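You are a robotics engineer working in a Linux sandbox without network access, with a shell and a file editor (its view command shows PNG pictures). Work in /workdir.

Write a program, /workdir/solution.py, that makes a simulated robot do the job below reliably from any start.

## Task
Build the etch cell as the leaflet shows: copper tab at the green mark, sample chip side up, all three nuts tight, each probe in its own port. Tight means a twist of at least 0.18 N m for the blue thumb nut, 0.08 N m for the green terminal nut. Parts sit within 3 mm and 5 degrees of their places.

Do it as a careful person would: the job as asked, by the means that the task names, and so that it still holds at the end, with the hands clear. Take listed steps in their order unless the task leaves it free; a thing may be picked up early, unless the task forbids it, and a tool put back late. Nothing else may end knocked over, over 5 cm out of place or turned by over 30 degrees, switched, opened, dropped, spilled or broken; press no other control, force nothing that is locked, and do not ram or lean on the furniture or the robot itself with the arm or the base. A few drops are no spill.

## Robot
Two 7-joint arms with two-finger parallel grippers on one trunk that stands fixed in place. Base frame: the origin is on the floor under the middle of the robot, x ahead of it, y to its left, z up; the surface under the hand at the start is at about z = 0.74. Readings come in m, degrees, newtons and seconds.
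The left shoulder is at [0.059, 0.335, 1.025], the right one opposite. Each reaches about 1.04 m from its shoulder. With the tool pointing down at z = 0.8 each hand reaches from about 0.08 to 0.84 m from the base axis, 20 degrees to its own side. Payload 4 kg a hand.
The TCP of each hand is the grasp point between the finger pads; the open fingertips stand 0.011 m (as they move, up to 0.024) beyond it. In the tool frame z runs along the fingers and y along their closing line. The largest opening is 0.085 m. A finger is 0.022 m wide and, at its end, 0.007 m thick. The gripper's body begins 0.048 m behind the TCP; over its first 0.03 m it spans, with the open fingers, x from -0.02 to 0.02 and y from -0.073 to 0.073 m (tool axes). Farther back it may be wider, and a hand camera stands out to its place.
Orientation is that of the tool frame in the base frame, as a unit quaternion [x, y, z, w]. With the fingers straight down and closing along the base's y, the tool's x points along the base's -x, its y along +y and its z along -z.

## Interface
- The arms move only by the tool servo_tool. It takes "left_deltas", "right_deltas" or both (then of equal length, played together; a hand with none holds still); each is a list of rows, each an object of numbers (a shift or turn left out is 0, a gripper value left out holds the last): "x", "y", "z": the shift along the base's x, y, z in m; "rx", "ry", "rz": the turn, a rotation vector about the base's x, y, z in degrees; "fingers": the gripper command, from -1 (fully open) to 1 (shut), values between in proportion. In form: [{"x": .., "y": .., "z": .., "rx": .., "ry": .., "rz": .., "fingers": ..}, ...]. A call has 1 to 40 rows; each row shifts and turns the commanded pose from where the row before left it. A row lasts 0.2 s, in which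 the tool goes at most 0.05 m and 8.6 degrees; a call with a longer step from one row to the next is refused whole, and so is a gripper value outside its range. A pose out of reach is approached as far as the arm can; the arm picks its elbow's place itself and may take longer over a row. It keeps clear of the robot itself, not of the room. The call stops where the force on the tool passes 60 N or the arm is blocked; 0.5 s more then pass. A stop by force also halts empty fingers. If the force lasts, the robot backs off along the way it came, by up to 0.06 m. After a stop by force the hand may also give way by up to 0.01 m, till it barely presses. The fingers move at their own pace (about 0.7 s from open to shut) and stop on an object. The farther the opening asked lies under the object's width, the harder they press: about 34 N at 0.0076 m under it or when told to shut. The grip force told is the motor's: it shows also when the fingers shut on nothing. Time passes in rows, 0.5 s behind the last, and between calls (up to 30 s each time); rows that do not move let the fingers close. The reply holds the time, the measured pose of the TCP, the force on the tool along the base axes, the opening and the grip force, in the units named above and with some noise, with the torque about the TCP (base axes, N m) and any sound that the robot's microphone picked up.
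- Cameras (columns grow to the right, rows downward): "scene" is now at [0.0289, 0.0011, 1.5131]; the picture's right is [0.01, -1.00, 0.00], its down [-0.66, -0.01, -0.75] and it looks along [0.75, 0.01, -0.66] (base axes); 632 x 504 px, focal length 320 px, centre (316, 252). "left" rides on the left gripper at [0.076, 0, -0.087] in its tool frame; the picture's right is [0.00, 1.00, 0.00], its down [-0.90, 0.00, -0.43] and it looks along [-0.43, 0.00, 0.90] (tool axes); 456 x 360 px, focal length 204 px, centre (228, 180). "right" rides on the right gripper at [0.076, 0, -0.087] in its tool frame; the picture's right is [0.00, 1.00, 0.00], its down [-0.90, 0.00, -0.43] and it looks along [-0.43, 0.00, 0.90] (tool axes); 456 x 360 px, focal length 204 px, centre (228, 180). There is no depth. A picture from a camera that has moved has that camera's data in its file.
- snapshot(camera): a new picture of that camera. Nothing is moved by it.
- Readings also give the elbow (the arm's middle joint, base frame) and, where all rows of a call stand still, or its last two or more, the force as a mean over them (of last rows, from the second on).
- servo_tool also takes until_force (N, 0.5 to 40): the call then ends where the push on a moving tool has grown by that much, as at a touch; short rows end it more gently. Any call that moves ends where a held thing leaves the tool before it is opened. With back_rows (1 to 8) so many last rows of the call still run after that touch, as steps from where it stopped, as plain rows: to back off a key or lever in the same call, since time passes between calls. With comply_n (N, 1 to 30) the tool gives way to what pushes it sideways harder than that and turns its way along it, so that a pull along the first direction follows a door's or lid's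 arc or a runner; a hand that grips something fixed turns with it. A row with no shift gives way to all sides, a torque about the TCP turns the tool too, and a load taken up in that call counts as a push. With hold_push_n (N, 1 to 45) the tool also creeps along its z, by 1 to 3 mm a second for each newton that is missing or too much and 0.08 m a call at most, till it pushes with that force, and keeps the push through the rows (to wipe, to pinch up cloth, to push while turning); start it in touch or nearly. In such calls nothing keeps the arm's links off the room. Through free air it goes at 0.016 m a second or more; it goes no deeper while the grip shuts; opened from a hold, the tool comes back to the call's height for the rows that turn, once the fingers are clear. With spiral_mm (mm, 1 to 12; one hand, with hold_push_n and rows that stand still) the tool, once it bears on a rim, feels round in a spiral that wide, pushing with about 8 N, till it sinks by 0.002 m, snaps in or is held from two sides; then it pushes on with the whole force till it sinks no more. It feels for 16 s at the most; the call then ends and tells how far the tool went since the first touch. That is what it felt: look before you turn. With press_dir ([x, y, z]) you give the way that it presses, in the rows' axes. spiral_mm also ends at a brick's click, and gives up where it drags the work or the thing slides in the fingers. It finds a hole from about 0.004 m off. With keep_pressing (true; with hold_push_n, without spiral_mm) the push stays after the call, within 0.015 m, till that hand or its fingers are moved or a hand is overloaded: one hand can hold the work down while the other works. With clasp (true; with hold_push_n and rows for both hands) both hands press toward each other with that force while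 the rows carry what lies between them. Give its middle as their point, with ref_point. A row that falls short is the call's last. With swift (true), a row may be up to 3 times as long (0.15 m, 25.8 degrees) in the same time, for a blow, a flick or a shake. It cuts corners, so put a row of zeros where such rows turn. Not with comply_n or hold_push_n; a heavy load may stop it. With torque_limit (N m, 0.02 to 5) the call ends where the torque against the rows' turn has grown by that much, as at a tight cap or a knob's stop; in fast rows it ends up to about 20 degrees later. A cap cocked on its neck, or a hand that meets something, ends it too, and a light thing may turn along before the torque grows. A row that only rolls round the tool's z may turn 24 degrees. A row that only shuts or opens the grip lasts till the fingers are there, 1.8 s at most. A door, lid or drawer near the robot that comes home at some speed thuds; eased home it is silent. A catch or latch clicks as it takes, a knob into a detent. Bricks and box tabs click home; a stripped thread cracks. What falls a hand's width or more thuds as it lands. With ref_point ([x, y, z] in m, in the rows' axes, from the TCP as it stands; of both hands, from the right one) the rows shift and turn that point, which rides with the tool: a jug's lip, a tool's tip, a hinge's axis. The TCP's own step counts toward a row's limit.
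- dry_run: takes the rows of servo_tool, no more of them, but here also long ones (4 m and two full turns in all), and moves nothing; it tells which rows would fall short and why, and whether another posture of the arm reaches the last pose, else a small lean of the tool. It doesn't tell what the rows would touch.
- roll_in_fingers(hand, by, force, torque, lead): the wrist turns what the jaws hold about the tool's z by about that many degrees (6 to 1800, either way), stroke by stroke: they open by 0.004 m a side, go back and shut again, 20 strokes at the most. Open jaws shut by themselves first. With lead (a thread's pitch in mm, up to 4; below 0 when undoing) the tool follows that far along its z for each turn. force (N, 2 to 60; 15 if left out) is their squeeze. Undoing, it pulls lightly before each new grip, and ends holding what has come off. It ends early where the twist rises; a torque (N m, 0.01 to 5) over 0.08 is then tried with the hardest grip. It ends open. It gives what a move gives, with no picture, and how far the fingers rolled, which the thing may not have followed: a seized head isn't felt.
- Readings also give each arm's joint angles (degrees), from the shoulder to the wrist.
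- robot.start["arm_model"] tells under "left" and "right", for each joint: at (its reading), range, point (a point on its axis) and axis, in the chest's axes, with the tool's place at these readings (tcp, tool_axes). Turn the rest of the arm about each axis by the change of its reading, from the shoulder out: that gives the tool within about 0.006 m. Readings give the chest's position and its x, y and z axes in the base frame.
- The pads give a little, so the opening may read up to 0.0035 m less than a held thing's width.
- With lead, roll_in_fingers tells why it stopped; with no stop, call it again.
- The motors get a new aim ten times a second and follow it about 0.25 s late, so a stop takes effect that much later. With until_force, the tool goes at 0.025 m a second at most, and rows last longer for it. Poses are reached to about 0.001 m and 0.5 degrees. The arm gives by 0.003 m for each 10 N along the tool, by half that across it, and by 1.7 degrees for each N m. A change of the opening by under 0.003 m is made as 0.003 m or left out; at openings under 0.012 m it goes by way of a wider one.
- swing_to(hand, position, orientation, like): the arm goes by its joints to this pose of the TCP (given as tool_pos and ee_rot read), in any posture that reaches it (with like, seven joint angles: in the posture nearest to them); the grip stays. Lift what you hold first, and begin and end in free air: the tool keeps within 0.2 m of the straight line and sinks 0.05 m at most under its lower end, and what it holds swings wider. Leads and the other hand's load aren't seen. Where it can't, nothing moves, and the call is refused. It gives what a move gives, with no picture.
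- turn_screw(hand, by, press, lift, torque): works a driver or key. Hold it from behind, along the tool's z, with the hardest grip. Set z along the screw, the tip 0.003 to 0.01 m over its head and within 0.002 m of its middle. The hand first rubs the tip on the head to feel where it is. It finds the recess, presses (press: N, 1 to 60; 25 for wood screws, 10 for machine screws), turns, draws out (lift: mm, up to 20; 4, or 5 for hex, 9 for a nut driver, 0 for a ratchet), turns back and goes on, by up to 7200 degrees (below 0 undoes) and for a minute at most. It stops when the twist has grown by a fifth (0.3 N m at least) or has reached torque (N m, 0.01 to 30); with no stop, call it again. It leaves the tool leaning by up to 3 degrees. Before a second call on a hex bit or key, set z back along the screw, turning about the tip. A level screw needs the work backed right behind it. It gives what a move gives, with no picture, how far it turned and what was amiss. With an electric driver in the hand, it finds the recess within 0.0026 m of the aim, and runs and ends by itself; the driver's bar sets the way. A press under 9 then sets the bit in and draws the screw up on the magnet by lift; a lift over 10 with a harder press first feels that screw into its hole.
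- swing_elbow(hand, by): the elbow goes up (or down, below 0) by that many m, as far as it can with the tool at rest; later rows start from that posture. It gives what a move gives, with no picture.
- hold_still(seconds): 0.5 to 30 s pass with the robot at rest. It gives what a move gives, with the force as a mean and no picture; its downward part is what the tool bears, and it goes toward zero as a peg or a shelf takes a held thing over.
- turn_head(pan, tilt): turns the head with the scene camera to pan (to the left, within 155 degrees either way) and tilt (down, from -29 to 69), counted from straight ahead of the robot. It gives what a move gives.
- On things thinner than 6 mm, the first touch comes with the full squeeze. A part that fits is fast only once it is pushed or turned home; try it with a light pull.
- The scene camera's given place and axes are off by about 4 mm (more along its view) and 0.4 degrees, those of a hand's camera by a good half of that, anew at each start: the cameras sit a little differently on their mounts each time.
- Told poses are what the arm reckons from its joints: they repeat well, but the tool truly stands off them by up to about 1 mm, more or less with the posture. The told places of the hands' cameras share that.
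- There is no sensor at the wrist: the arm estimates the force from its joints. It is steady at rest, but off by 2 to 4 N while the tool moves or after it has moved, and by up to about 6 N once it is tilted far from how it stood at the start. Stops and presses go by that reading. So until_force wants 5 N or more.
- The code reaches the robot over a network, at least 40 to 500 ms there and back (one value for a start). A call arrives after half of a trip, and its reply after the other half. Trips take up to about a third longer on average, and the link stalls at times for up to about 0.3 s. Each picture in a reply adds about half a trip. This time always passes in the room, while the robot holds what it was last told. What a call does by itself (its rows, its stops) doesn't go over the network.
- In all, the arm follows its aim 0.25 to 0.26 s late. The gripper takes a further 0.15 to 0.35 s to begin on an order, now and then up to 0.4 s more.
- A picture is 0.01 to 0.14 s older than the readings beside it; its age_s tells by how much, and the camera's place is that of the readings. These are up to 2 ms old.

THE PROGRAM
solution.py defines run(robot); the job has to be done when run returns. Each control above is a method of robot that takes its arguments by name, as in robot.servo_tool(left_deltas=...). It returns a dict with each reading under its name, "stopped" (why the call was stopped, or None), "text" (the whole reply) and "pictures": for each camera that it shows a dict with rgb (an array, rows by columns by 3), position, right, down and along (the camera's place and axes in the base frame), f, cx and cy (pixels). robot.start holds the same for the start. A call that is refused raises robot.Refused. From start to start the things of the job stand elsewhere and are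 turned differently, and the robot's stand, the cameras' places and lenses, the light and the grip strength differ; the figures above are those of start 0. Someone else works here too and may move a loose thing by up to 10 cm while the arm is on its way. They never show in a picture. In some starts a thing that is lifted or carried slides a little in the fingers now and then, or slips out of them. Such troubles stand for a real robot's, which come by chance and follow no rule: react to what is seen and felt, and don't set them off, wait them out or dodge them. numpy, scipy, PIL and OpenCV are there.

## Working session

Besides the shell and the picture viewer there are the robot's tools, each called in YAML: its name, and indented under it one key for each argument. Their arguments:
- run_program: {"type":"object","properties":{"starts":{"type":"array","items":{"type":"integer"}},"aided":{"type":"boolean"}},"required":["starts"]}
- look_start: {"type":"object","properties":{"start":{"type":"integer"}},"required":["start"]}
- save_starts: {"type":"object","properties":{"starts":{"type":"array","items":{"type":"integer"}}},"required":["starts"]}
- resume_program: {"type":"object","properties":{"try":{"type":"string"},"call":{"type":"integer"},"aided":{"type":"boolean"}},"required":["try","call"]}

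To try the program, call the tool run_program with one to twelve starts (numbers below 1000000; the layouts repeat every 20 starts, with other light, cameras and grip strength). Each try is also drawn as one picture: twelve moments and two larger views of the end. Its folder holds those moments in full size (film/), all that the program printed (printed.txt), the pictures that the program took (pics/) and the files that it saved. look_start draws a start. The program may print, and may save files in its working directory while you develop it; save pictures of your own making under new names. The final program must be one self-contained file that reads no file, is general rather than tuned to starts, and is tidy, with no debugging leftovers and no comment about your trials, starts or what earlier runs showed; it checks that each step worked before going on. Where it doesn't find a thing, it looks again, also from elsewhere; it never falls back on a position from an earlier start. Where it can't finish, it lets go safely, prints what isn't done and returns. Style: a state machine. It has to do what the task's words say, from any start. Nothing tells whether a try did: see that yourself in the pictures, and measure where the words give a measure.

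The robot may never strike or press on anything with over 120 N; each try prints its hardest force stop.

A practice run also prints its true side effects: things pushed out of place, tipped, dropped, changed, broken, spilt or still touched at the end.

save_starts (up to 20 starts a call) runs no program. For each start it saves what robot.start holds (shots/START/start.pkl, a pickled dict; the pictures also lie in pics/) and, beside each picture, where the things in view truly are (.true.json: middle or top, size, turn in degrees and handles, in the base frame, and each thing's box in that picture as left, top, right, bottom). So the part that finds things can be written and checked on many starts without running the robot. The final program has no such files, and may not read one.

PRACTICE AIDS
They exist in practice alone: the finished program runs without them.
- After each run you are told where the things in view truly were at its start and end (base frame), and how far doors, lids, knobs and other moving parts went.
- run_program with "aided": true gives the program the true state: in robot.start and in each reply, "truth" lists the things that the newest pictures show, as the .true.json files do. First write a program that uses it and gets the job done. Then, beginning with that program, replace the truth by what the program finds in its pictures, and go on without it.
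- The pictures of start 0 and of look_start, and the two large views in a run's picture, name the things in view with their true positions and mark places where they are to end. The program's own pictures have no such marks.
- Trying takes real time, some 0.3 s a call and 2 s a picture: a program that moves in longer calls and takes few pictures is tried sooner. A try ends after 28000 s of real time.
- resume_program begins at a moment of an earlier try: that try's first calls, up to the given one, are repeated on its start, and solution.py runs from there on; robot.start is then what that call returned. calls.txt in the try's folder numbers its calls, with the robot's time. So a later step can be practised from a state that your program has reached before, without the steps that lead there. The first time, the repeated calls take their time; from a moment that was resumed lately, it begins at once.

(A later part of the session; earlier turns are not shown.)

```bash
cd /workdir; ls; ls dev; wc -l src/*.py; cat src/a_model.py
```

```text
dev
pics
runs
shots
solution.py
src
src_bak_021
src_bak_025
src_bak_027
src_bak_028
start0
bp.py
bp2.py
build.sh
bx.py
cal.pkl
cell_all.py
cfg.json
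cols.py
core.py
crop.py
crop2.py
drops.py
e10.py
e11.py
e12.py
e6.py
e7.py
e8.py
e9.py
ed.py
fallen.pkl
firstl.py
geo.py
geo2.py
grip.py
land.py
leaf.py
lg.sh
lib.py
lp.pkl
lp.py
lp2.py
lp3.py
lp4.py
meas.py
mock.py
mont.py
new_fit.py
ol.py
p1.py
p2.py
p3.py
p4.py
p5.py
p6.py
p7.py
pads.py
refit.py
res.sh
rr.py
scat.py
show.py
slabs.py
slides.py
t1.py
t10.py
t11.py
t12.py
t13.py
t14.py
t15.py
t16.py
t17.py
t18.py
t19.py
t2.py
t20.py
t21.py
t22.py
t23.py
t24.py
t25.py
t26.py
t27.py
t28.py
t29.py
t3.py
t30.py
t31.py
t32.py
t33.py
t4.py
t40.py
t41.py
t5.py
t6.py
t7.py
t8.py
t9.py
tail.py
tl.py
tp.py
trk.py
tsurv.py
tv.py
tw.py
zoom.py
   400 src/a_model.py
   691 src/b_vision.py
   208 src/c_arm.py
   212 src/d_plan.py
   229 src/e_world.py
   557 src/f_job.py
  2297 total
"""Builds the etch cell that the leaflet shows, with two arms and their hand cameras.

Lengths are in millimetres and angles in degrees; poses are 4 x 4 matrices in the base frame.
A part's own frame lies in the middle of its underside, with x along its length and z up.
"""
import re
from collections import Counter
from dataclasses import dataclass, replace
from enum import Enum, auto
from functools import lru_cache
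from itertools import islice, product

import cv2
import numpy as np
from numpy.linalg import inv, norm
from scipy.spatial.transform import Rotation


# ---------------------------------------------------------------------------------------------
# Poses
# ---------------------------------------------------------------------------------------------

UP = np.array([0.0, 0.0, 1.0])


def frame(shift=(0, 0, 0), turn=(0, 0, 0)):
    """The pose with this origin and rotation vector."""
    pose = np.eye(4)
    pose[:3, :3] = cv2.Rodrigues(np.radians(np.asarray(turn, float)))[0]
    pose[:3, 3] = shift
    return pose


def level(position, yaw=0.0):
    return frame(position, (0, 0, yaw))


def shifted(pose, by):
    return frame(by) @ pose


def raised(pose, by):
    return shifted(pose, by * UP)


def at_height(pose, z):
    return raised(pose, z - pose[2, 3])


def turned(pose, turn, about):
    """The pose turned by a rotation vector of the base frame about a point."""
    return frame(about, turn) @ shifted(pose, -np.asarray(about, float))


def carry(pose, points):
    return np.asarray(points, float) @ pose[:3, :3].T + pose[:3, 3]


def turn_between(start, end):
    return Rotation.from_matrix(end[:3, :3] @ start[:3, :3].T).as_rotvec(degrees=True)


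def between(start, end, share):
    """The pose that lies this share of the way from start to end."""
    return shifted(turned(start, share * turn_between(start, end), start[:3, 3]), share * (end - start)[:3, 3])


def turn_onto(start, end):
    """The smallest rotation vector that takes one direction into another."""
    axis = np.cross(start, end)
    if norm(axis) < 1e-9:
        return np.array([0.0 if np.dot(start, end) > 0 else 180.0, 0.0, 0.0])
    return axis / norm(axis) * np.degrees(np.arctan2(norm(axis), np.dot(start, end)))


def bearing(vector):
    return np.degrees(np.arctan2(vector[1], vector[0]))


def heading(angle):
    return np.array([np.cos(np.radians(angle)), np.sin(np.radians(angle)), 0.0])


def yaw_of(pose):
    return bearing(pose[:3, 0])


def tilt_of(pose):
    return np.degrees(np.arccos(np.clip(pose[2, 2], -1, 1)))


def apart(first, second):
    """The distance of two poses in the table's plane."""
    return norm(first[:2, 3] - second[:2, 3])


def circle(radius, z, count=24):
    angles = np.linspace(0, 2 * np.pi, count, endpoint=False)
    return np.c_[radius * np.cos(angles), radius * np.sin(angles), np.full(count, z)]


# ---------------------------------------------------------------------------------------------
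# The kit
# ---------------------------------------------------------------------------------------------

@dataclass(frozen=True)
class Colour:
    """A range of hue (degrees), saturation and value, with soft borders."""
    hue: tuple = (0, 360)
    saturation: tuple = (-1, 2)
    value: tuple = (-1, 2)

    def match(self, hsv):
        def within(x, limits, soft):
            return np.clip(0.5 + np.minimum(x - limits[0], limits[1] - x) / soft, 0, 1)

        match = within(hsv[..., 1], self.saturation, 0.06) * within(hsv[..., 2], self.value, 0.08)
        half = (self.hue[1] - self.hue[0]) / 2
        if half < 180:
            off = (hsv[..., 0] - self.hue[0] - half + 180) % 360 - 180
            grey = within(hsv[..., 1], (-1, 0.1), 0.06) * (self.saturation[0] < 0)     # greys suit any hue
            match = match * np.maximum(within(off, (-half, half), 6), grey)
        return match

    def paled(self, share):
        """The range widened to take in the colour under glare."""
        return replace(self, saturation=(share * self.saturation[0], self.saturation[1]))

    def bleached(self):
        """What is left of the colour where glare all but blinds the camera."""
        return Colour((self.hue[0] - 20, self.hue[1] + 20), (0.05, 2), (0.92, 2))


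@dataclass(frozen=True)
class Box:
    length: float
    width: float
    bottom: float
    top: float
    x: float = 0.0
    y: float = 0.0

    def corners(self):
        return np.array([(self.x + i * self.length / 2, self.y + j * self.width / 2, z)
                         for z in (self.bottom, self.top) for i, j in ((-1, -1), (1, -1), (1, 1), (-1, 1))])

    def outline(self, footed=True):
        return Outline([tuple(c[:2]) for c in self.corners()[[0, 1, 2, 3, 0]]], self.top, self.top - self.bottom, footed)


@dataclass(frozen=True, eq=False)
class Outline:
    """The edge of a top face, with the face to its left and a wall of some depth under it."""
    path: list
    z: float
    depth: float
    footed: bool = True     # whether the wall's foot stands out against the background


@dataclass(frozen=True, eq=False)
class Slab:
    """A part made of boxes, known by the edges of its top faces. The fingers take it by boxes[0]."""
    name: str
    colour: Colour
    boxes: tuple
    outlines: tuple
    holes: tuple = ()           # x, radius, z and depth of each
    turns: tuple = (0, 180)     # the yaws at which it looks the same

    @property
    def width(self):
        return self.boxes[0].width

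    @property
    def height(self):
        return max(box.top for box in self.boxes)

    @lru_cache(maxsize=None)
    def hull(self):
        return np.vstack([box.corners() for box in self.boxes])


@dataclass(frozen=True, eq=False)
class Round:
    """A turned part: a stack of drums. The fingers take it where it is widest."""
    name: str
    colour: Colour
    drums: tuple                # the diameter, bottom and top of each, from below
    bore: float = 0.0           # the diameter of what shows in the middle of its faces

    @property
    def width(self):
        return max(drum[0] for drum in self.drums)

    @property
    def height(self):
        return self.drums[-1][2]

    @property
    def low(self):
        return min(bottom for diameter, bottom, _ in self.drums if diameter == self.width)

    @property
    def high(self):
        return max(top for diameter, _, top in self.drums if diameter == self.width)

    @property
    def middle(self):
        return (self.low + self.high) / 2

    @property
    def boxes(self):
        return tuple(Box(diameter, diameter, bottom, top) for diameter, bottom, top in self.drums)

    @lru_cache(maxsize=None)
    def hull(self):
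        return np.vstack([circle(diameter / 2, z) for diameter, bottom, top in self.drums
                          for z in np.linspace(bottom, top, int((top - bottom) / 12) + 2)])

    def drums_toward(self, z):
        """The drums in the order in which they cover each other for an eye at this height."""
        return sorted(self.drums, key=lambda drum: -max(drum[1] - z, z - drum[2]))


def middle_of(kind, pose):
    return carry(pose, (kind.middle if isinstance(kind, Round) else kind.height / 2) * UP)


def underside(kind, pose):
    return carry(pose, kind.hull())[:, 2].min()


TABLE_Z = 740.0
STUD_X, STUD_TOP = 86.0, 78.0               # in the base's frame
TERMINAL_Y, TERMINAL_TOP = -58.0, 19.0      # in the copper plate's frame
TRAY_FLOOR, RAIL_TOP = 8.0, 16.0
TIP_GAP = 0.7                               # between the fingertips and what a part lies on


def plate(name, colour, width, thickness, window):
    box = Box(196, width, 0, thickness)
    holes = tuple((x, r, thickness, thickness) for x, r in ((-STUD_X, 4.7), (STUD_X, 4.7), (0, window)))
    return Slab(name, colour, (box,), (box.outline(),), holes)


def tray(name, fittings):
    rims = [Box(4, 300, 0, 11, x=s * 118) for s in (-1, 1)] + [Box(240, 4, 0, 11, y=s * 148) for s in (-1, 1)]
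    return Slab(name, Colour((155, 192), (0.15, 0.7), (0.2, 2)), (Box(240, 300, 0, TRAY_FLOOR), *rims, *fittings),
                (Box(240, 300, 0, 11).outline(),))


def probe(name, colour):
    return Round(name, colour, ((5, 0, 44), (14, 44, 68), (3.5, 68, 75)))


BASE = Slab("base", Colour((185, 240), (-1, 0.45), (0.15, 0.68)),
            (Box(230, 150, 0, 20), Box(8, 8, 20, STUD_TOP, x=-STUD_X), Box(8, 8, 20, STUD_TOP, x=STUD_X)),
            (Box(230, 150, 0, 20).outline(),))
COPPER = Slab("copper plate", Colour((5, 40), (0.36, 2), (0.2, 2)),
              (Box(196, 36, 0, 5), Box(24, 48, 0, 5, y=-42), Box(6, 6, 5, TERMINAL_TOP, y=TERMINAL_Y)),
              (Outline([(-98, -18), (-12, -18), (-12, -66), (12, -66), (12, -18), (98, -18), (98, 18), (-98, 18),
                        (-98, -18)], 5, 5),),
              ((-STUD_X, 4.7, 5, 5), (STUD_X, 4.7, 5, 5)), turns=(0,))
BEIGE = plate("beige sample plate", Colour((30, 62), (0.16, 0.5), (0.4, 2)), 48, 10, 15.7)
SEAL = plate("black seal plate", Colour(saturation=(-1, 0.33), value=(-1, 0.40)), 44, 5, 10)
BODY = Slab("white cell body", Colour(saturation=(-1, 0.15), value=(0.55, 2)),
            (Box(100, 52, 12, 55), Box(196, 52, 0, 12)),
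            (Box(100, 52, 12, 55).outline(footed=False),
             Outline([(-44.5, -20), (-44.5, 20), (44.5, 20), (44.5, -20), (-44.5, -20)], 55, 43, footed=False),
             Outline([(50, -26), (98, -26), (98, 26), (50, 26)], 12, 12),
             Outline([(-50, 26), (-98, 26), (-98, -26), (-50, -26)], 12, 12)),
            ((-STUD_X, 4.6, 12, 12), (STUD_X, 4.6, 12, 12)))
PORTS_X = (-34.5, -11.5, 11.5, 34.5)
LID = Slab("grey lid", Colour((170, 290), (-1, 0.24), (0.4, 0.95)),
           (Box(100, 52, 6, 16), Box(87, 39, 0, 6)), (Box(100, 52, 6, 16).outline(),),
           tuple((x, 3.4, 16, 16) for x in PORTS_X))
OVERTURNED_LID = replace(LID, boxes=(Box(100, 52, 0, 10), Box(87, 39, 10, 16)),
                         outlines=(Box(100, 52, 0, 10).outline(), Box(87, 39, 10, 16).outline(footed=False)))
LID_SIDES = (LID, OVERTURNED_LID)
RACK = Box(170, 26, TRAY_FLOOR, 54, y=122)
RACK_X = (-66, -22, 22, 66)
PLATE_TRAY = tray("plate tray", [Box(8, 230, TRAY_FLOOR, RAIL_TOP, x=s * 54, y=25) for s in (-1, 1)])
CELL_TRAY = tray("cell tray", [RACK])
# The leaflet leans back behind the trays; this is the space that the hands leave to it, in the cell tray's frame.
LEAFLET = Slab("leaflet", Colour(), tuple(Box(440, 200, 0, z + 15, x=-288, y=286 + 0.56 * z) for z in range(0, 270, 15)), ())

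GREEN = Colour((100, 153), (0.3, 2), (0.12, 2))
BLUE = Colour((207, 236), (0.36, 2), (0.2, 2))
BRASS = Colour((25, 62), (0.4, 2), (0.3, 2))
WARMTH = np.array([1.0, 0.0, -1.0])         # red less blue
CHIP = Round("purple chip sample", Colour((240, 300), (0.16, 2), (0.12, 2)), ((28, 0, 1), (29.8, 1, 9)), 11)
FILLED_WINDOW = Round("chip in its window", CHIP.colour, ((31.4, 0, 10),))
RING = Round("orange ring", Colour((5, 35), (0.36, 2), (0.25, 2)), ((22, 0, 5),), 9.5)
THUMB_NUT = Round("blue thumb nut", BLUE, ((17, 0, 5), (26.5, 5, 16)), 8)
TERMINAL_NUT = Round("green terminal nut", GREEN, ((14, 0, 5), (21.5, 5, 16)), 6)
NUTS = (THUMB_NUT, TERMINAL_NUT)
RED_PROBE = probe("red probe", Colour((340, 372), (0.4, 2), (0.2, 2)))
BLUE_PROBE = probe("blue probe", BLUE)
BLACK_PROBE = probe("black probe", Colour(saturation=(-1, 0.35), value=(-1, 0.42)))
YELLOW_PROBE = probe("yellow probe", Colour((40, 66), (0.48, 2), (0.3, 2)))
PROBES = (RED_PROBE, BLUE_PROBE, BLACK_PROBE, YELLOW_PROBE)     # from left to right, seen from the green mark


@dataclass(eq=False)
class Thing:
    kind: object
    pose: np.ndarray = None     # None while its place isn't known
    seated: bool = False        # whether it is on the cell, and goes where that goes


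@dataclass(frozen=True)
class Thread:
    pitch: float
    length: float               # how far the nut has to be screwed down
    tight: float                # the twist in N m that counts as tight
    twist: float                # and the one to tighten it to


@dataclass(frozen=True, eq=False)
class Step:
    """One line of the leaflet: a kind of part and its seat in the frame of the part that guides it."""
    kind: object
    host: Slab
    seat: tuple
    entry: float                # how high over its seat the part first meets its guide
    play: float                 # how well it has to be lined up with it
    thread: Thread = None
    drop: float = 0.0           # how high over its seat the fingers have to let go
    lowest_tips: float = TIP_GAP    # how far they have to stay over its underside


def on_studs(kind, x, z, play=1.1, thread=None):
    return Step(kind, BASE, (x, 0, z), STUD_TOP - z, play, thread)


STEPS = (
    on_studs(COPPER, 0, 21),
    on_studs(BEIGE, 0, 26),
    Step(CHIP, BEIGE, (0, 0, 0), 10, 0.5, drop=7, lowest_tips=3.8),
    on_studs(SEAL, 0, 36),
    on_studs(BODY, 0, 41),
    *(on_studs(RING, x, 53) for x in (-STUD_X, STUD_X)),
    *(on_studs(THUMB_NUT, x, 58, 0.7, Thread(1.25, 7.5, 0.18, 0.3)) for x in (-STUD_X, STUD_X)),
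    Step(TERMINAL_NUT, COPPER, (0, TERMINAL_Y, 5), TERMINAL_TOP - 5, 0.7, Thread(1.0, 6, 0.08, 0.16)),
    Step(LID, BODY, (0, 0, 49), 6, 0.6, lowest_tips=7.5),
    *(Step(kind, LID, (x, 0, -28), 44, 0.5) for kind, x in zip(PROBES[::-1], PORTS_X[::-1])),
)


# ---------------------------------------------------------------------------------------------
# The hand
# ---------------------------------------------------------------------------------------------

WIDEST = 85.0
PAD_HALF = 11.0
DOWN = frame(turn=(0, 180, 0))
CAMERA_IN_TOOL = frame((76, 0, -87), (0, -25.5, 0)) @ level((0, 0, 0), 90)


def tool_pose(position, yaw, tilt=0.0):
    """Fingers down, turned about the vertical, then tilted about the closing line (camera side up)."""
    return level(position, yaw) @ DOWN @ frame(turn=(0, tilt, 0))


def fingertip(opening):
    """How far the fingertips stand beyond the TCP; their links swing on an arc."""
    return np.sqrt(57.5 ** 2 - (opening / 2 - 5.5) ** 2) - 33.6


def finger_solids(opening):
    """Convex pieces of the fingers and their links, as (half width, profile in y and z)."""
    y, z = opening / 2, fingertip(opening)
    return [(PAD_HALF, [(y, z), (y + 7, z), (y + 8, z - 38), (y, z - 38)]),
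            (8.0, [(y + 7, z - 4), (y + 12, z - 14), (y + 15, z - 40), (y + 7, z - 40)]),
            (19.5, [(y + 1, z - 42), (y + 9, z - 38), (y + 16, z - 46), (24, -85), (5, -78)]),
            (14.0, [(y + 12, z - 42), (y + 32, z - 48), (72, -85), (30, -100), (y + 12, z - 55)])]


def gripper_hulls(opening):
    """The corner points of each convex piece of the gripper that its camera can see."""
    hulls = [np.array([(x, side * y, z) for x in (-half, half) for y, z in profile])
             for half, profile in finger_solids(opening) for side in (-1, 1)]
    return hulls + [np.array(list(product((-20, 18), (-30, 30), (-52, -80))), float)]


@lru_cache(maxsize=None)
def hand_points(opening):
    """Points on the outside of the fingers, the palm, the camera and the wrist, and a margin for each."""
    pieces = []
    for spacing, (half, profile) in zip((3.5, 8, 6, 8), finger_solids(opening)):
        xs = np.linspace(-half, half, int(2 * half / spacing) + 2)
        edge = np.vstack([np.linspace(start, end, int(norm(np.subtract(end, start)) / (1.6 * spacing)) + 2)[:-1]
                          for start, end in zip(profile, profile[1:] + profile[:1])])
        pieces.append([(x, side * y, z) for y, z in edge for x in xs for side in (-1, 1)])
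    pieces += [list(product(np.linspace(-20, 20, 7), np.linspace(-30, 30, 9), (-48,))),
               list(product(np.linspace(45, 85, 5), np.linspace(-45, 45, 7), (-150,))),
               carry(CAMERA_IN_TOOL, list(product((-17, 0, 17), (-17, 0, 17), (-30, -15, 0)))),
               *(circle(radius, z, 20) for radius, z in ((36, -75), (40, -100), (47, -140), (47, -200), (50, -300)))]
    margins = [0, 0, 1, 1, 2] + [8] * (len(pieces) - 5)
    return np.vstack(pieces), np.repeat(margins, [len(piece) for piece in pieces]).astype(float)
```

```bash
cd /workdir; cat src/b_vision.py
```

```text
# ---------------------------------------------------------------------------------------------
# Pictures
# ---------------------------------------------------------------------------------------------

def to_hsv(rgb):
    return cv2.cvtColor(np.float32(rgb).reshape(-1, 1, 3) / 255, cv2.COLOR_RGB2HSV).reshape(rgb.shape)


def sample(image, pixels):
    """The image at an array of pixel positions with two leading axes; zero outside of it."""
    return cv2.remap(image, np.float32(pixels), None, cv2.INTER_LINEAR)


class View:
    """A hand camera's picture. It shares `mount`, the error of the camera's told place, with its hand."""

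    def __init__(self, picture, tcp, mount, opening):
        self.rgb = cv2.GaussianBlur(np.float32(picture["rgb"]), (0, 0), 0.6)
        self.focal = picture["f"]
        self.centre = np.array([picture["cx"], picture["cy"]]) - 0.5
        axes = np.array([picture["right"], picture["down"], picture["along"]]).T
        self.tool = frame(tcp, Rotation.from_matrix(axes @ CAMERA_IN_TOOL[:3, :3].T).as_rotvec(degrees=True))
        self.told = self.tool @ CAMERA_IN_TOOL
        self.mount = mount
        self.masks = {}
        self.free = np.zeros(self.rgb.shape[:2], np.float32)
        self.free[2:-2, 2:-2] = 1
        for hull in gripper_hulls(opening):
            corners = cv2.convexHull(np.int32(np.round(self.project(carry(self.tool, hull)))))
            cv2.fillConvexPoly(self.free, corners, 0)
        self.free = cv2.erode(self.free, np.ones((3, 3), np.uint8))

    def camera(self, mount=None):
        mount = self.mount if mount is None else mount
        return self.told @ frame(mount[:3], mount[3:])

    @property
    def eye(self):
        return self.camera()[:3, 3]

    def project(self, points, mount=None):
        local = carry(inv(self.camera(mount)), points)
        return local[..., :2] / np.maximum(local[..., 2:], 1.0) * self.focal + self.centre

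    def on_plane(self, pixel, z):
        ray = self.camera()[:3, :3] @ np.append((pixel - self.centre) / self.focal, 1)
        return self.eye + ray * (z - self.eye[2]) / min(ray[2], -1e-6)

    def scale(self, point):
        """Pixels per millimetre at a point."""
        return self.focal / max(carry(inv(self.camera()), point)[2], 1.0)

    def shows(self, pixels):
        return sample(self.free, pixels[None])[0] > 0.99

    def colours(self, points):
        """The HSV colours at those of the points that are in view."""
        pixels = self.project(points)
        seen = self.shows(pixels)
        return to_hsv(sample(self.rgb, pixels[None])[0])[seen]

    def mask(self, colour):
        if colour not in self.masks:
            self.masks[colour] = np.uint8((colour.match(to_hsv(self.rgb)) > 0.5) & (self.free > 0))
        return self.masks[colour]

    def trace(self, pixels, normals, span, colour=None, inset=0.0):
        """Finds an edge along each outward normal: its offset, and whether there is a clear one.

        An edge counts for more if it has the colour on its inner side, behind a wall that is inset pixels wide.
        """
        steps = np.arange(-span - 2.5, span + 1.01, 0.5)
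        along = normals[:, ::-1] * (1, -1)
        lines = pixels[:, None] + steps[:, None] * normals[:, None]
        profile = sum(sample(self.rgb, lines + k * along[:, None]) for k in (-1, 0, 1)) / 3
        slope = norm(profile[:, 4:] - profile[:, 2:-2], axis=2)
        offsets = steps[3:-1]
        before, peak, after = slope[:, :-2], slope[:, 1:-1], slope[:, 2:]
        merit = np.sqrt(peak) * (peak >= before) * (peak > after) * np.exp(-0.5 * (offsets[1:-1] / span) ** 2)
        if colour is not None:
            inside = sample(self.rgb, lines[:, :-6] - (inset * normals.T).T[:, None])
            merit *= 0.35 + 0.65 * colour.match(to_hsv(inside))
        rows, best = np.arange(len(pixels)), merit.argmax(axis=1)
        before, peak, after = before[rows, best], peak[rows, best], after[rows, best]
        offset = offsets[1:-1][best] + 0.25 * np.clip((after - before) / np.maximum(2 * peak - before - after, 1e-3), -1, 1)
        return offset, (merit[rows, best] > 0) & (peak > 5)


def solve(residuals, start, centre, sigma, rounds=3, trust=1.0):
    """Robust least squares on residuals in units of their noise, with a normal prior on the unknowns.

    trust, under 1, allows for residuals that are not independent of each other.
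    """
    x = np.array(start, float)
    free = np.flatnonzero(sigma)
    for _ in range(rounds):
        r = residuals(x)
        jacobian = np.array([(residuals(x + 0.01 * np.eye(len(x))[i]) - r) / 0.01 for i in free]).T
        weighted = trust * jacobian.T / (1 + (r / 1.5) ** 2)
        prior = np.asarray(sigma, float)[free] ** -2
        x[free] -= np.linalg.solve(weighted @ jacobian + np.diag(prior), weighted @ r + prior * (x - centre)[free])
    return x


@dataclass
class Fit:
    pose: np.ndarray
    quality: float


def best_of(fits):
    return max(fits, key=lambda fit: fit.quality)


# ---------------------------------------------------------------------------------------------
# Fitting parts to the edges in the pictures
# ---------------------------------------------------------------------------------------------

@lru_cache(maxsize=None)
def edge_samples(kind):
    """Points on the slab's edges, their outward normals, the depth of the wall under each and whether its foot shows."""
    samples = []
    for outline in kind.outlines:
        for start, end in zip(np.array(outline.path[:-1], float), np.array(outline.path[1:], float)):
            length = norm(end - start)
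            way = (end - start) / length
            samples += [((*(start + s * way), outline.z), (way[1], -way[0], 0), outline.depth, outline.footed)
                        for s in np.linspace(2.5, length - 2.5, int(length / (3 if length < 60 else 5)))]
    for x, radius, z, depth in kind.holes:
        samples += [(way * radius + (x, 0, z), -way, depth, False) for way in circle(1, 0, 12)]
    return tuple(map(np.array, zip(*samples)))


def hidden(eye, points, thing, margin):
    """Whether the thing's boxes, grown by a margin, stand between the eye and each point."""
    to_local = inv(thing.pose)
    start = carry(to_local, points)
    way = carry(to_local, eye) - start
    way[np.abs(way) < 1e-6] = 1e-6
    result = np.zeros(len(points), bool)
    for box in thing.kind.boxes:
        corners = box.corners()
        times = (np.array([corners[0] - margin, corners[6] + margin])[:, None] - start) / way
        result |= np.maximum(times.min(axis=0).max(axis=1), 0) < np.minimum(times.max(axis=0).min(axis=1), 1)
    return result


def screened(eye, points, things, margin):
    """Whether any of the things hides each point."""
    return np.any([np.zeros(len(points), bool), *(hidden(eye, points, thing, margin) for thing in things)], axis=0)


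def image_normals(view, points, outward, along):
    pixels = view.project(points)
    tangent = view.project(points + 0.5 * along) - pixels
    normals = tangent[:, ::-1] * (1, -1) / np.maximum(norm(tangent, axis=1, keepdims=True), 1e-9)
    sign = np.sign(np.sum(normals * (view.project(points + 0.5 * outward) - pixels), axis=1))
    return pixels, normals * sign[:, None]


@dataclass
class Edges:
    """Model points, and the picture's edges that were matched to them."""
    view: View
    points: np.ndarray
    pixels: np.ndarray
    normals: np.ndarray
    noise: np.ndarray
    sought: int

    def misses(self, pose, mount=None):
        return np.sum((self.view.project(carry(pose, self.points), mount) - self.pixels) * self.normals, axis=1)


def slab_edges(kind, pose, view, span, others=()):
    """The slab's silhouette, and the top edges over walls that show wide enough to tell both apart."""
    tops, normals, depths, footed = edge_samples(kind)
    feet, outward = tops - depths[:, None] * UP, normals @ pose[:3, :3].T
    pixels, across = image_normals(view, carry(pose, tops), outward, np.cross(pose[:3, 2], outward))
    wall = np.sum((view.project(carry(pose, feet)) - pixels) * across, axis=1)
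    at_foot = footed & (wall > 0)
    at_top = ~at_foot | (wall > 2 * span)
    local, outward = np.vstack([tops[at_top], feet[at_foot]]), np.vstack([outward[at_top], outward[at_foot]])
    noise = 0.12 * span + np.append(0.3 * np.clip(wall[at_top], 0, 2.5), 0.15 * np.clip(wall[at_foot], 0, 1.5))

    points = carry(pose, local)
    pixels, across = image_normals(view, points, outward, np.cross(pose[:3, 2], outward))
    seen = view.shows(pixels) & view.shows(pixels + 2 * across) & view.shows(pixels - 2 * across)
    seen &= ~hidden(view.eye, points, Thing(kind, pose), -0.3) & ~screened(view.eye, points, others, 2.0)
    offset, clear = view.trace(pixels, across, span, kind.colour, np.append(0 * wall[at_top], wall[at_foot]))
    use = seen & clear
    return Edges(view, local[use], (pixels + offset[:, None] * across)[use], across[use], noise[use], int(seen.sum()))


def filled_in(corners, spacing):
    """The corners of a polygon, and points on its longer sides."""
    return np.vstack([np.linspace(start, end, int(norm(end - start) / spacing) + 2)[:-1]
                      for start, end in zip(corners, np.roll(corners, -1, axis=0))])


def round_edges(kind, pose, view, span, others=()):
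    """The silhouette of a round part, as far as nothing hides it: its rims' outer arcs and the sides of a shaft."""
    rims = [np.vstack([circle(diameter / 2, z, int(20 + 1.5 * diameter)) for z in ends]) for diameter, *ends in kind.drums]
    shapes = [np.float32(view.project(carry(pose, rim))) for rim in rims]
    parts = [(np.zeros((0, 3)), np.zeros((0, 2)), np.zeros((0, 2)), np.zeros(0, bool), np.zeros(0, bool))]
    for (diameter, bottom, top), rim, shape in zip(kind.drums, rims, shapes):
        corners = np.flatnonzero(~screened(view.eye, carry(pose, rim), others, -1.5))
        if len(corners) < 3 or diameter < 4:
            continue
        local = rim[corners[cv2.convexHull(shape[corners], returnPoints=False)[:, 0]]]
        if top - bottom > 4 * diameter:
            local = filled_in(local, 4)
        pixels = np.float32(view.project(carry(pose, local)))
        tangents = np.roll(pixels, -1, axis=0) - np.roll(pixels, 1, axis=0)
        across = tangents[:, ::-1] * (1, -1) / np.maximum(norm(tangents, axis=1, keepdims=True), 1e-6)
        seen = view.shows(pixels) & view.shows(pixels + 2 * across)
        for other in shapes:
            if other is not shape:
                seen &= cover(pixels, other, 1.5, 0.1) < 0.5
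        offset, clear = view.trace(pixels, across, span, kind.colour if diameter == kind.width else None)
        parts.append((local, pixels + offset[:, None] * across, across, seen, seen & clear))
    local, pixels, across, seen, use = map(np.concatenate, zip(*parts))
    return Edges(view, local[use], pixels[use], across[use], np.full(use.sum(), 0.3 + 0.12 * span), int(seen.sum()))


def face_points(kind):
    """Points on the slab's top faces, a little inside their edges."""
    points, normals, *_ = edge_samples(kind)
    return points - 3 * normals


def face_match(kind, pose, views, others=()):
    """The share of the slab's top that has its colour."""
    colours = []
    for view in views:
        points = carry(pose, face_points(kind))
        seen = ~hidden(view.eye, points, Thing(kind, pose), -0.3) & ~screened(view.eye, points, others, 1.0)
        if seen.any():
            colours.append(view.colours(points[seen]))
    colours = np.vstack(colours) if colours else np.zeros((0, 3))
    if len(colours) < 10:
        return 0.0
    return float(surface_match(kind, colours).mean())


def surface_match(kind, hsv):
    match = kind.colour.match(hsv)
    if kind is COPPER:      # glare bleaches the bare metal
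        match = np.maximum(match, 0.6 * Colour(value=(0.93, 2)).match(hsv))
    return match


NARROW, WIDE = (3, 2, 2), (7, 5, 3, 2, 2)       # how many pixels far edges are sought, round by round


def fit_edges(kind, guess, views, sigma, spans=WIDE, others=(), axes=None, known=False):
    """Fits the pose to the edges. sigma tells how well the guess is known, in the given axes or the part's own.

    Unless it is known what part this is, its colour has to suit too.
    """
    axes = guess if axes is None else axes
    slab = isinstance(kind, Slab)

    def pose_at(v):
        return axes @ frame(v[:3], v[3:]) @ inv(axes) @ guess

    x = np.zeros(6)
    for span in spans:
        found = [(slab_edges if slab else round_edges)(kind, pose_at(x), view, span, others) for view in views]
        if sum(len(edges.points) for edges in found) < (20 if slab else 8):
            return Fit(guess, 0.0)
        x = solve(lambda v: np.concatenate([e.misses(pose_at(v)) / e.noise for e in found]),
                  x, np.zeros(6), sigma, trust=1.0 if slab else 0.3)
    pose = pose_at(x)
    close = sum(np.sum(np.abs(edges.misses(pose)) < 0.7 + edges.noise) for edges in found)
    share = close / sum(edges.sought for edges in found)
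    colour = face_match(kind, pose, views, others) / 0.5 if slab else round_match(kind, pose, views) / 0.4
    return Fit(pose, share * (1.0 if known else min(1.0, colour)))


def fit_slab(kind, guess, views, others):
    """Fits a slab that lies flat or leans on something."""
    flat = fit_edges(kind, level(guess[:3, 3], yaw_of(guess)), views, (10, 10, 8, 0, 0, 5), others=others)
    fits = [fit_edges(kind, pose, views, (10, 10, 8, 4, 4, 5), others=others) for pose in (guess, flat.pose)]
    if 0.25 < best_of(fits).quality < 0.75:
        starts = [turned(guess, lean * guess[:3, 1], middle_of(kind, guess)) for lean in (-14, 0, 14)]
        fits += [fit_edges(kind, pose, views, (10, 10, 8, 6, 6, 5), (12, 9, *WIDE), others) for pose in starts]
    fit = best_of(fits)
    return fit if fit.quality > flat.quality + 0.02 or tilt_of(fit.pose) < 5 else flat


def lid_side(pose, views):
    """Which of its sides the lid at this pose shows."""
    return max(LID_SIDES, key=lambda side: fit_slab(side, pose, views, ()).quality)


WORKSPACE = ((230, -700), (870, 700))


def top_view(kind, views, z, xs, ys):
    """The views blended on a level plane: where they show it, the slab's colour there and the edges' tensor."""
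    grid = np.dstack([*np.meshgrid(xs, ys), np.full((len(ys), len(xs)), z)])
    total, weights = 0.0, 0.0
    for view in views:
        pixels = view.project(grid)
        top = sample(view.rgb, pixels)
        weight = cv2.erode(np.float32(sample(view.free, pixels) > 0.99), np.ones((3, 3), np.uint8))
        weight *= np.float32((view.eye[2] - z) / norm(grid - view.eye, axis=2)) ** 10
        along_x, along_y = (cv2.Sobel(top, cv2.CV_32F, *order, scale=0.2) for order in ((1, 0), (0, 1)))
        tensor = [np.sum(a * b, axis=2) for a, b in ((along_x, along_x), (along_x, along_y), (along_y, along_y))]
        total = total + weight * np.float32([surface_match(kind, to_hsv(top)), *tensor])
        weights = weights + weight
    return np.float32(weights > 0), *(total / np.maximum(weights, 1e-12))
< truncated lines 316-412 >
...     self.background = cv2.GaussianBlur(background, (0, 0), blur)[use]
        self.colours = self.background + change[use]

    def misses(self, pose, swell):
        """The picture less the drawn part, whose shapes get the colours and shading that suit best."""
        slope = (self.pixels - self.pixels.mean(axis=0)).T / 20
        open_share, layers = 1.0, []
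        for index, shape in reversed(list(enumerate(self.shapes))):
            share = open_share * cover(self.pixels, self.view.project(carry(pose, shape)), swell, self.blur)
            layers += [share] if index % 2 else [share, *(share * slope)]
            open_share = open_share - share
        layers = np.array(layers)
        own = self.colours - open_share[:, None] * self.background
        return own - layers.T @ np.linalg.solve(layers @ layers.T + 0.01 * np.eye(len(layers)), layers @ own)

    def explained(self, pose, swell):
        left, whole = (np.minimum(norm(change, axis=1), 60) ** 2
                       for change in (self.misses(pose, swell), self.colours - self.background))
        return 1 - left.sum() / (whole + 1).sum()


def grown(mask, by):
    return cv2.dilate(mask, cv2.getStructuringElement(cv2.MORPH_ELLIPSE, (2 * by + 1,) * 2))


def round_match(kind, pose, views):
    """The share of the part's coloured drum that has its colour."""
    points = carry(pose, np.vstack([circle(0.36 * kind.width, z) for z in (kind.high - 1, kind.high)]))
    hsv = np.vstack([np.zeros((0, 3)), *(view.colours(points) for view in views)])
    matches = np.maximum(kind.colour.paled(0.4).match(hsv), kind.colour.bleached().match(hsv))
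    return float(matches.mean()) if len(matches) >= 10 else 0.0


def nudged(kind, pose, by):
    """The pose of a round part, shifted and turned about its middle in its own axes."""
    return pose @ frame(kind.middle * UP) @ frame(by[:3], by[3:6]) @ frame(-kind.middle * UP)


def fit_round(kind, guess, views, sigma, others=()):
    """Fits the pose to the pictures. sigma tells how well the guess is known, in the part's own axes."""
    x = np.zeros(7)     # the last unknown is how much the lens widens or narrows the shapes
    for blur in (2.5, 1.6, 0.7, 0.7):
        windows = [Window(kind, nudged(kind, guess, x), view, blur, others) for view in views]
        windows = [window for window in windows if len(window.pixels) > 25]
        if not windows:
            return Fit(guess, 0.0)
        x = solve(lambda v: np.concatenate([w.misses(nudged(kind, guess, v), v[6]).ravel() for w in windows]) / (20 * blur),
                  x, np.zeros(7), (*sigma, 0.2), trust=0.06 * blur ** 3)
    pose = nudged(kind, guess, x)
    explained = np.mean([window.explained(pose, x[6]) for window in windows])
    return Fit(pose, float(explained) * min(1.0, round_match(kind, pose, views) / 0.4))


class Patch:
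    """The pixels on and round a part, and how much of each has the part's colour."""

    def __init__(self, kind, pose, view, blur):
        self.kind, self.view, self.blur = kind, view, np.hypot(1.2 * blur, 0.8)
        middle = middle_of(kind, pose)
        reach = min(0.8 * np.hypot(kind.width, kind.high - kind.low) * view.scale(middle) + 2 * blur, 60)
        steps = np.arange(-reach, reach, max(1.0, 0.7 * blur))
        pixels = np.dstack(np.meshgrid(steps, steps)).reshape(-1, 2)
        pixels = np.float32(pixels[norm(pixels, axis=1) < reach] + view.project(middle))
        mask = cv2.GaussianBlur(np.float32(view.mask(kind.colour.paled(0.6))), (0, 0), blur)
        seen = view.shows(pixels)
        self.pixels, self.shares = pixels[seen], sample(mask, pixels[None])[0][seen]

    def misses(self, pose, swell):
        """The part drawn at this pose less the picture. Its narrow drums and its bore are not coloured."""
        kind, drawn = self.kind, 0.0
        eye = carry(inv(pose), self.view.eye)[2]

        def covered(points, grow):
            return cover(self.pixels, self.view.project(carry(pose, points)), grow, self.blur)

        for diameter, bottom, top in kind.drums_toward(eye):
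            coloured = diameter > 0.9 * kind.width
            rims = np.vstack([circle(diameter / 2, z) for z in (bottom, top)])
            drawn += (coloured - drawn) * covered(rims, swell if coloured else -swell)
        if kind.bore and not 0 < eye < kind.height:
            drawn *= 1 - 0.6 * covered(circle(kind.bore / 2, kind.height if eye > 0 else 0), -swell)
        return drawn - self.shares


def fit_patch(kind, guess, views, sigma):
    """Fits the pose to the part's colour alone, which shadows and shiny steel don't mislead."""
    x = np.zeros(7)
    for blur in (2.5, 1.5, 0.8, 0.8):
        patches = [Patch(kind, nudged(kind, guess, x), view, blur) for view in views]
        patches = [patch for patch in patches if len(patch.pixels) > 25]
        if not patches:
            return Fit(guess, 0.0)

        def misses(v):
            return np.concatenate([patch.misses(nudged(kind, guess, v), v[6]) for patch in patches])

        x = solve(lambda v: misses(v) / 0.2, x, np.zeros(7), (*sigma, 0.3), trust=0.3)
        x[6] = np.clip(x[6], -1.5, 1.5)
    return Fit(nudged(kind, guess, x), 1 - 1.3 * np.sum(misses(x) ** 2) / sum(np.sum(p.shares ** 2) + 1 for p in patches))


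def centred_at(kind, point, tilt=0.0, way=0.0):
    """The pose of a round part with its middle at the point, tilted toward a bearing."""
    return level(point, way) @ frame(turn=(0, tilt, 0)) @ frame(-kind.middle * UP)


def pin_contrast(pose, views):
    """How much warmer in colour the brass pin of a probe at this pose is than the head round it."""
    def warmth(view, points):
        return sample(view.rgb, view.project(carry(pose, points))[None])[0] @ WARMTH

    pin = list(product(range(-2, 3), range(-2, 3), (70, 72, 74)))
    return sum(warmth(view, pin).max() - np.median(warmth(view, circle(5.5, 67))) for view in views) / max(len(views), 1)


def confirmed(kind, fit, views):
    """The fit, with its quality lowered unless the part's colour fills its shape."""
    quality = min(fit.quality, 0.25 + fit_patch(kind, fit.pose, views, (1, 1, 1, 0, 0, 0)).quality)
    if kind is BLACK_PROBE:     # only its pin tells it from the black rack
        quality *= min(1.0, pin_contrast(fit.pose, views) / 30)
    return Fit(fit.pose, quality)


def fit_standing(kind, point, views, others):
    """Fits a round part that stands upright or leans on something."""
    upright = fit_round(kind, centred_at(kind, point), views, (8, 8, 8, 0, 0, 0), others)
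    point = middle_of(kind, upright.pose) if upright.quality > 0.5 else point
    leaning = best_of(fit_round(kind, centred_at(kind, point, 20, way), views, (4, 4, 4, 20, 20, 0), others)
                      for way in range(0, 360, 90))
    fit = leaning if 12 < tilt_of(leaning.pose) < 50 and leaning.quality > upright.quality + 0.012 else upright
    return confirmed(kind, fit, views)


def probe_likeness(kind, view, middles, ways):
    """How much the view looks like a lying probe with its head at each of these points, and its pin toward each bearing."""
    ahead = np.c_[np.cos(np.radians(ways)), np.sin(np.radians(ways)), 0 * ways][:, None]

    def colours(alongs, sides):
        along, side = np.array(list(product(alongs, sides))).T[..., None]
        return sample(view.rgb, view.project(middles[:, None] + along * ahead + side * np.cross(UP, ahead)))

    head = colours((-8, 0, 8), (-3.5, 0, 3.5))
    left, shaft, right = (colours(range(-50, -15, 6), (side,)) for side in (-5, 0, 5))
    contrast = np.median(np.minimum(norm(shaft - left, axis=2), norm(shaft - right, axis=2)), axis=1)
    likeness = kind.colour.paled(0.6).match(to_hsv(head)).mean(axis=1) ** 2 * np.tanh(contrast / 40)
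    if kind is BLACK_PROBE:
        pin = (colours((14, 16, 18), (0,)) @ WARMTH).max(axis=1) - (head @ WARMTH).mean(axis=1)
        likeness *= np.tanh(pin.clip(0) / 40)
    return likeness * view.shows(view.project(middles))


def spot_lying_probe(kind, point, view, views):
    """The rough pose of a probe that lies near the point: its place in one view, then its depth by all of them."""
    steps = range(-16, 17, 2)
    x, y, ways = np.array(list(product(steps, steps, range(0, 360, 5)))).T
    middles = point + np.c_[x, y, 0 * x]
    best = probe_likeness(kind, view, middles, ways).argmax()
    depths, ways = np.array(list(product(sorted(range(-40, 41, 2), key=abs), ways[best] + np.arange(-3, 3.1, 1.5)))).T
    middles = middles[best] + np.outer(depths, middles[best] - view.eye) / norm(middles[best] - view.eye)
    likeness = np.mean([probe_likeness(kind, other, middles, ways) for other in views], axis=0)
    return Fit(centred_at(kind, middles[likeness.argmax()], 90, ways[likeness.argmax()]), likeness.max())


def fit_lying_probe(kind, point, views, others):
    """Fits it by the colour of its head or, beside things of the same colour, by its edges."""
    rough = best_of(spot_lying_probe(kind, point, view, views) for view in views[:2])
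    fit = fit_patch(kind, rough.pose, views, (4, 4, 4, 0.3, 3, 0))
    if fit.quality < 0.85:
        edges = fit_edges(kind, rough.pose, views, (4, 4, 4, 5, 8, 0), (4, *NARROW), others,
                          axes=rough.pose @ frame(kind.middle * UP), known=True)
        fit = best_of([fit, Fit(edges.pose, 0.9 * edges.quality)])
    return Fit(fit.pose, fit.quality * min(1.0, rough.quality / 0.45))


def fit_fallen(kind, point, views):
    """Fits a round part that lies on its side, a nut that stands on its head, or a disc that lies flat after all."""
    poses = [centred_at(kind, point, 90, way) for way in range(0, 360, 45)] + [centred_at(kind, point, 180)] * (kind in NUTS)
    fits = [fit_patch(kind, pose, views, (8, 8, 8, 25, 3, 0)) for pose in poses]
    if kind not in NUTS:
        fits.append(fit_patch(kind, centred_at(kind, middle_of(kind, best_of(fits).pose)), views, (8, 8, 8, 0, 0, 0)))
    return best_of(fits)


def chip_right_way_round(pose, views):
    """The sample at this pose or turned over, whichever has its pale chip on the face where the views show it."""
    votes = 0.0
    for view in views:
        eye = carry(inv(pose), view.eye)
        middle, rim = (sample(view.rgb, view.project(carry(pose, circle(radius, CHIP.height * (eye[2] > 0))))[None])[0]
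                       for radius in (2.5, 10.5))
        votes += eye[2] / norm(eye) * np.clip(norm(middle.mean(axis=0) - np.median(rim, axis=0)) - 30, -10, 20)
    return pose if votes > 0 else nudged(CHIP, pose, (0, 0, 0, 180, 0, 0))


def shows_chip(pose, views):
    """Whether the sample lies flat at this upright pose, chip side up."""
    return max(round_match(CHIP, pose, [view]) for view in views) > 0.75 and tilt_of(chip_right_way_round(pose, views)) < 90


def fit_any_way_up(kind, point, views, others=()):
    if kind in PROBES:
        return fit_lying_probe(kind, point, views, others)
    fit = fit_standing(kind, point, views, others)
    if fit.quality < 0.85 or underside(kind, fit.pose) < TABLE_Z - 2.5:
        fit = best_of([fit, fit_fallen(kind, point, views)])
    return Fit(chip_right_way_round(fit.pose, views), fit.quality) if kind is CHIP else fit


def round_candidates(kind, views, z):
    """Points near height z where the views show a patch of the part's colour and size, the surest first."""
    marks = [(kind.colour, kind.width * max(kind.width, kind.high - kind.low))]
    if kind is BLACK_PROBE:     # its head may blend with dark things, but its pin stands out
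        marks.append((BRASS, 22))
    sightings = []
    for view, (colour, size) in product(views, marks):
        for pixel, area in patches(view, colour):
            point = view.on_plane(pixel, z)
            if in_workspace(point) and 0.2 < area / (size * view.scale(point) ** 2) < 2.2:
                sightings.append(point)
    points = []
    while sightings:
        group = max(([p for p in sightings if norm(p - seed) < 13] for seed in sightings), key=len)
        points.append(np.mean(group, axis=0))
        sightings = [p for p in sightings if norm(p - points[-1]) > 14]
    return points


def hidden_share(eye, point, others):
    """How much of the point's surroundings other things hide from the eye."""
    return screened(eye, point + circle(10, 4, 12), others, -1).mean()


def nearest_views(views, point, others):
    """Up to three of the views that show the point and its surroundings, the nearest first."""
    showing = [view for view in views if view.shows(view.project(point + circle(12, 0, 8))).all()]
    shares = [hidden_share(view.eye, point, others) for view in showing]
    clear = [view for view, share in zip(showing, shares) if share < min(shares) + 0.3]
    return sorted(clear, key=lambda view: norm(view.eye - point))[:3]


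# ---------------------------------------------------------------------------------------------
# Calibrating a hand camera
# ---------------------------------------------------------------------------------------------

def pad_edges(view, span):
    """The outlines of the wide open finger pads, matched in the picture."""
    samples = []
    for side in (-1, 1):
        y, z = side * WIDEST / 2, 10.05
        samples += [((-10.2, y, z - back), (0, -side, 0), (0, 0, 1)) for back in np.linspace(5, 20, 5)]
        samples += [((x, y, z), (0, -side, 0), (1, 0, 0)) for x in np.linspace(-7, 7, 5)]
        samples += [((9.3, y + side * out, z), (1, 0, 0), (0, 1, 0)) for out in (2, 3, 4, 5)]
    local, outward, along = np.array(samples, float).transpose(1, 0, 2)
    axes = view.tool[:3, :3].T
    pixels, across = image_normals(view, carry(view.tool, local), outward @ axes, along @ axes)
    offset, clear = view.trace(pixels, across, span, Colour(value=(-1, 0.4)))
    found = pixels + offset[:, None] * across
    use = clear & (sample(view.rgb, (found + 3 * across)[None])[0].max(axis=1) > 100)
    return Edges(view, local[use], found[use], across[use], np.full(use.sum(), 0.15 * span), len(local))


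def calibrate(views, base):
    """Finds the views' mount error from the finger pads and from the base seen from several sides."""
    mount = views[0].mount
    x = np.zeros(6)
    for span in (9, 6, 4, 3, 2, 2):
        pads = [pad_edges(view, span) for view in views]
        pose = base @ level(x[:3], x[5])
        edges = [slab_edges(BASE, pose, view, span) for view in views]

        def residuals(v):
            moved = base @ level(v[:3], v[5])
            return np.concatenate([e.misses(moved, v[6:]) / e.noise for e in edges]
                                  + [e.misses(e.view.tool, v[6:]) / e.noise for e in pads])

        result = solve(residuals, np.append(x, mount), np.zeros(12), (20, 20, 3, 0, 0, 5, 3, 3, 3, 0.3, 0.3, 0.3), 4)
        x, mount[:] = result[:6], result[6:]
    pose = base @ level(x[:3], x[5])
    close = sum(np.sum(np.abs(e.misses(pose)) < 0.7 + e.noise) for e in edges)
    return Fit(pose, close / max(sum(e.sought for e in edges), 1))
```

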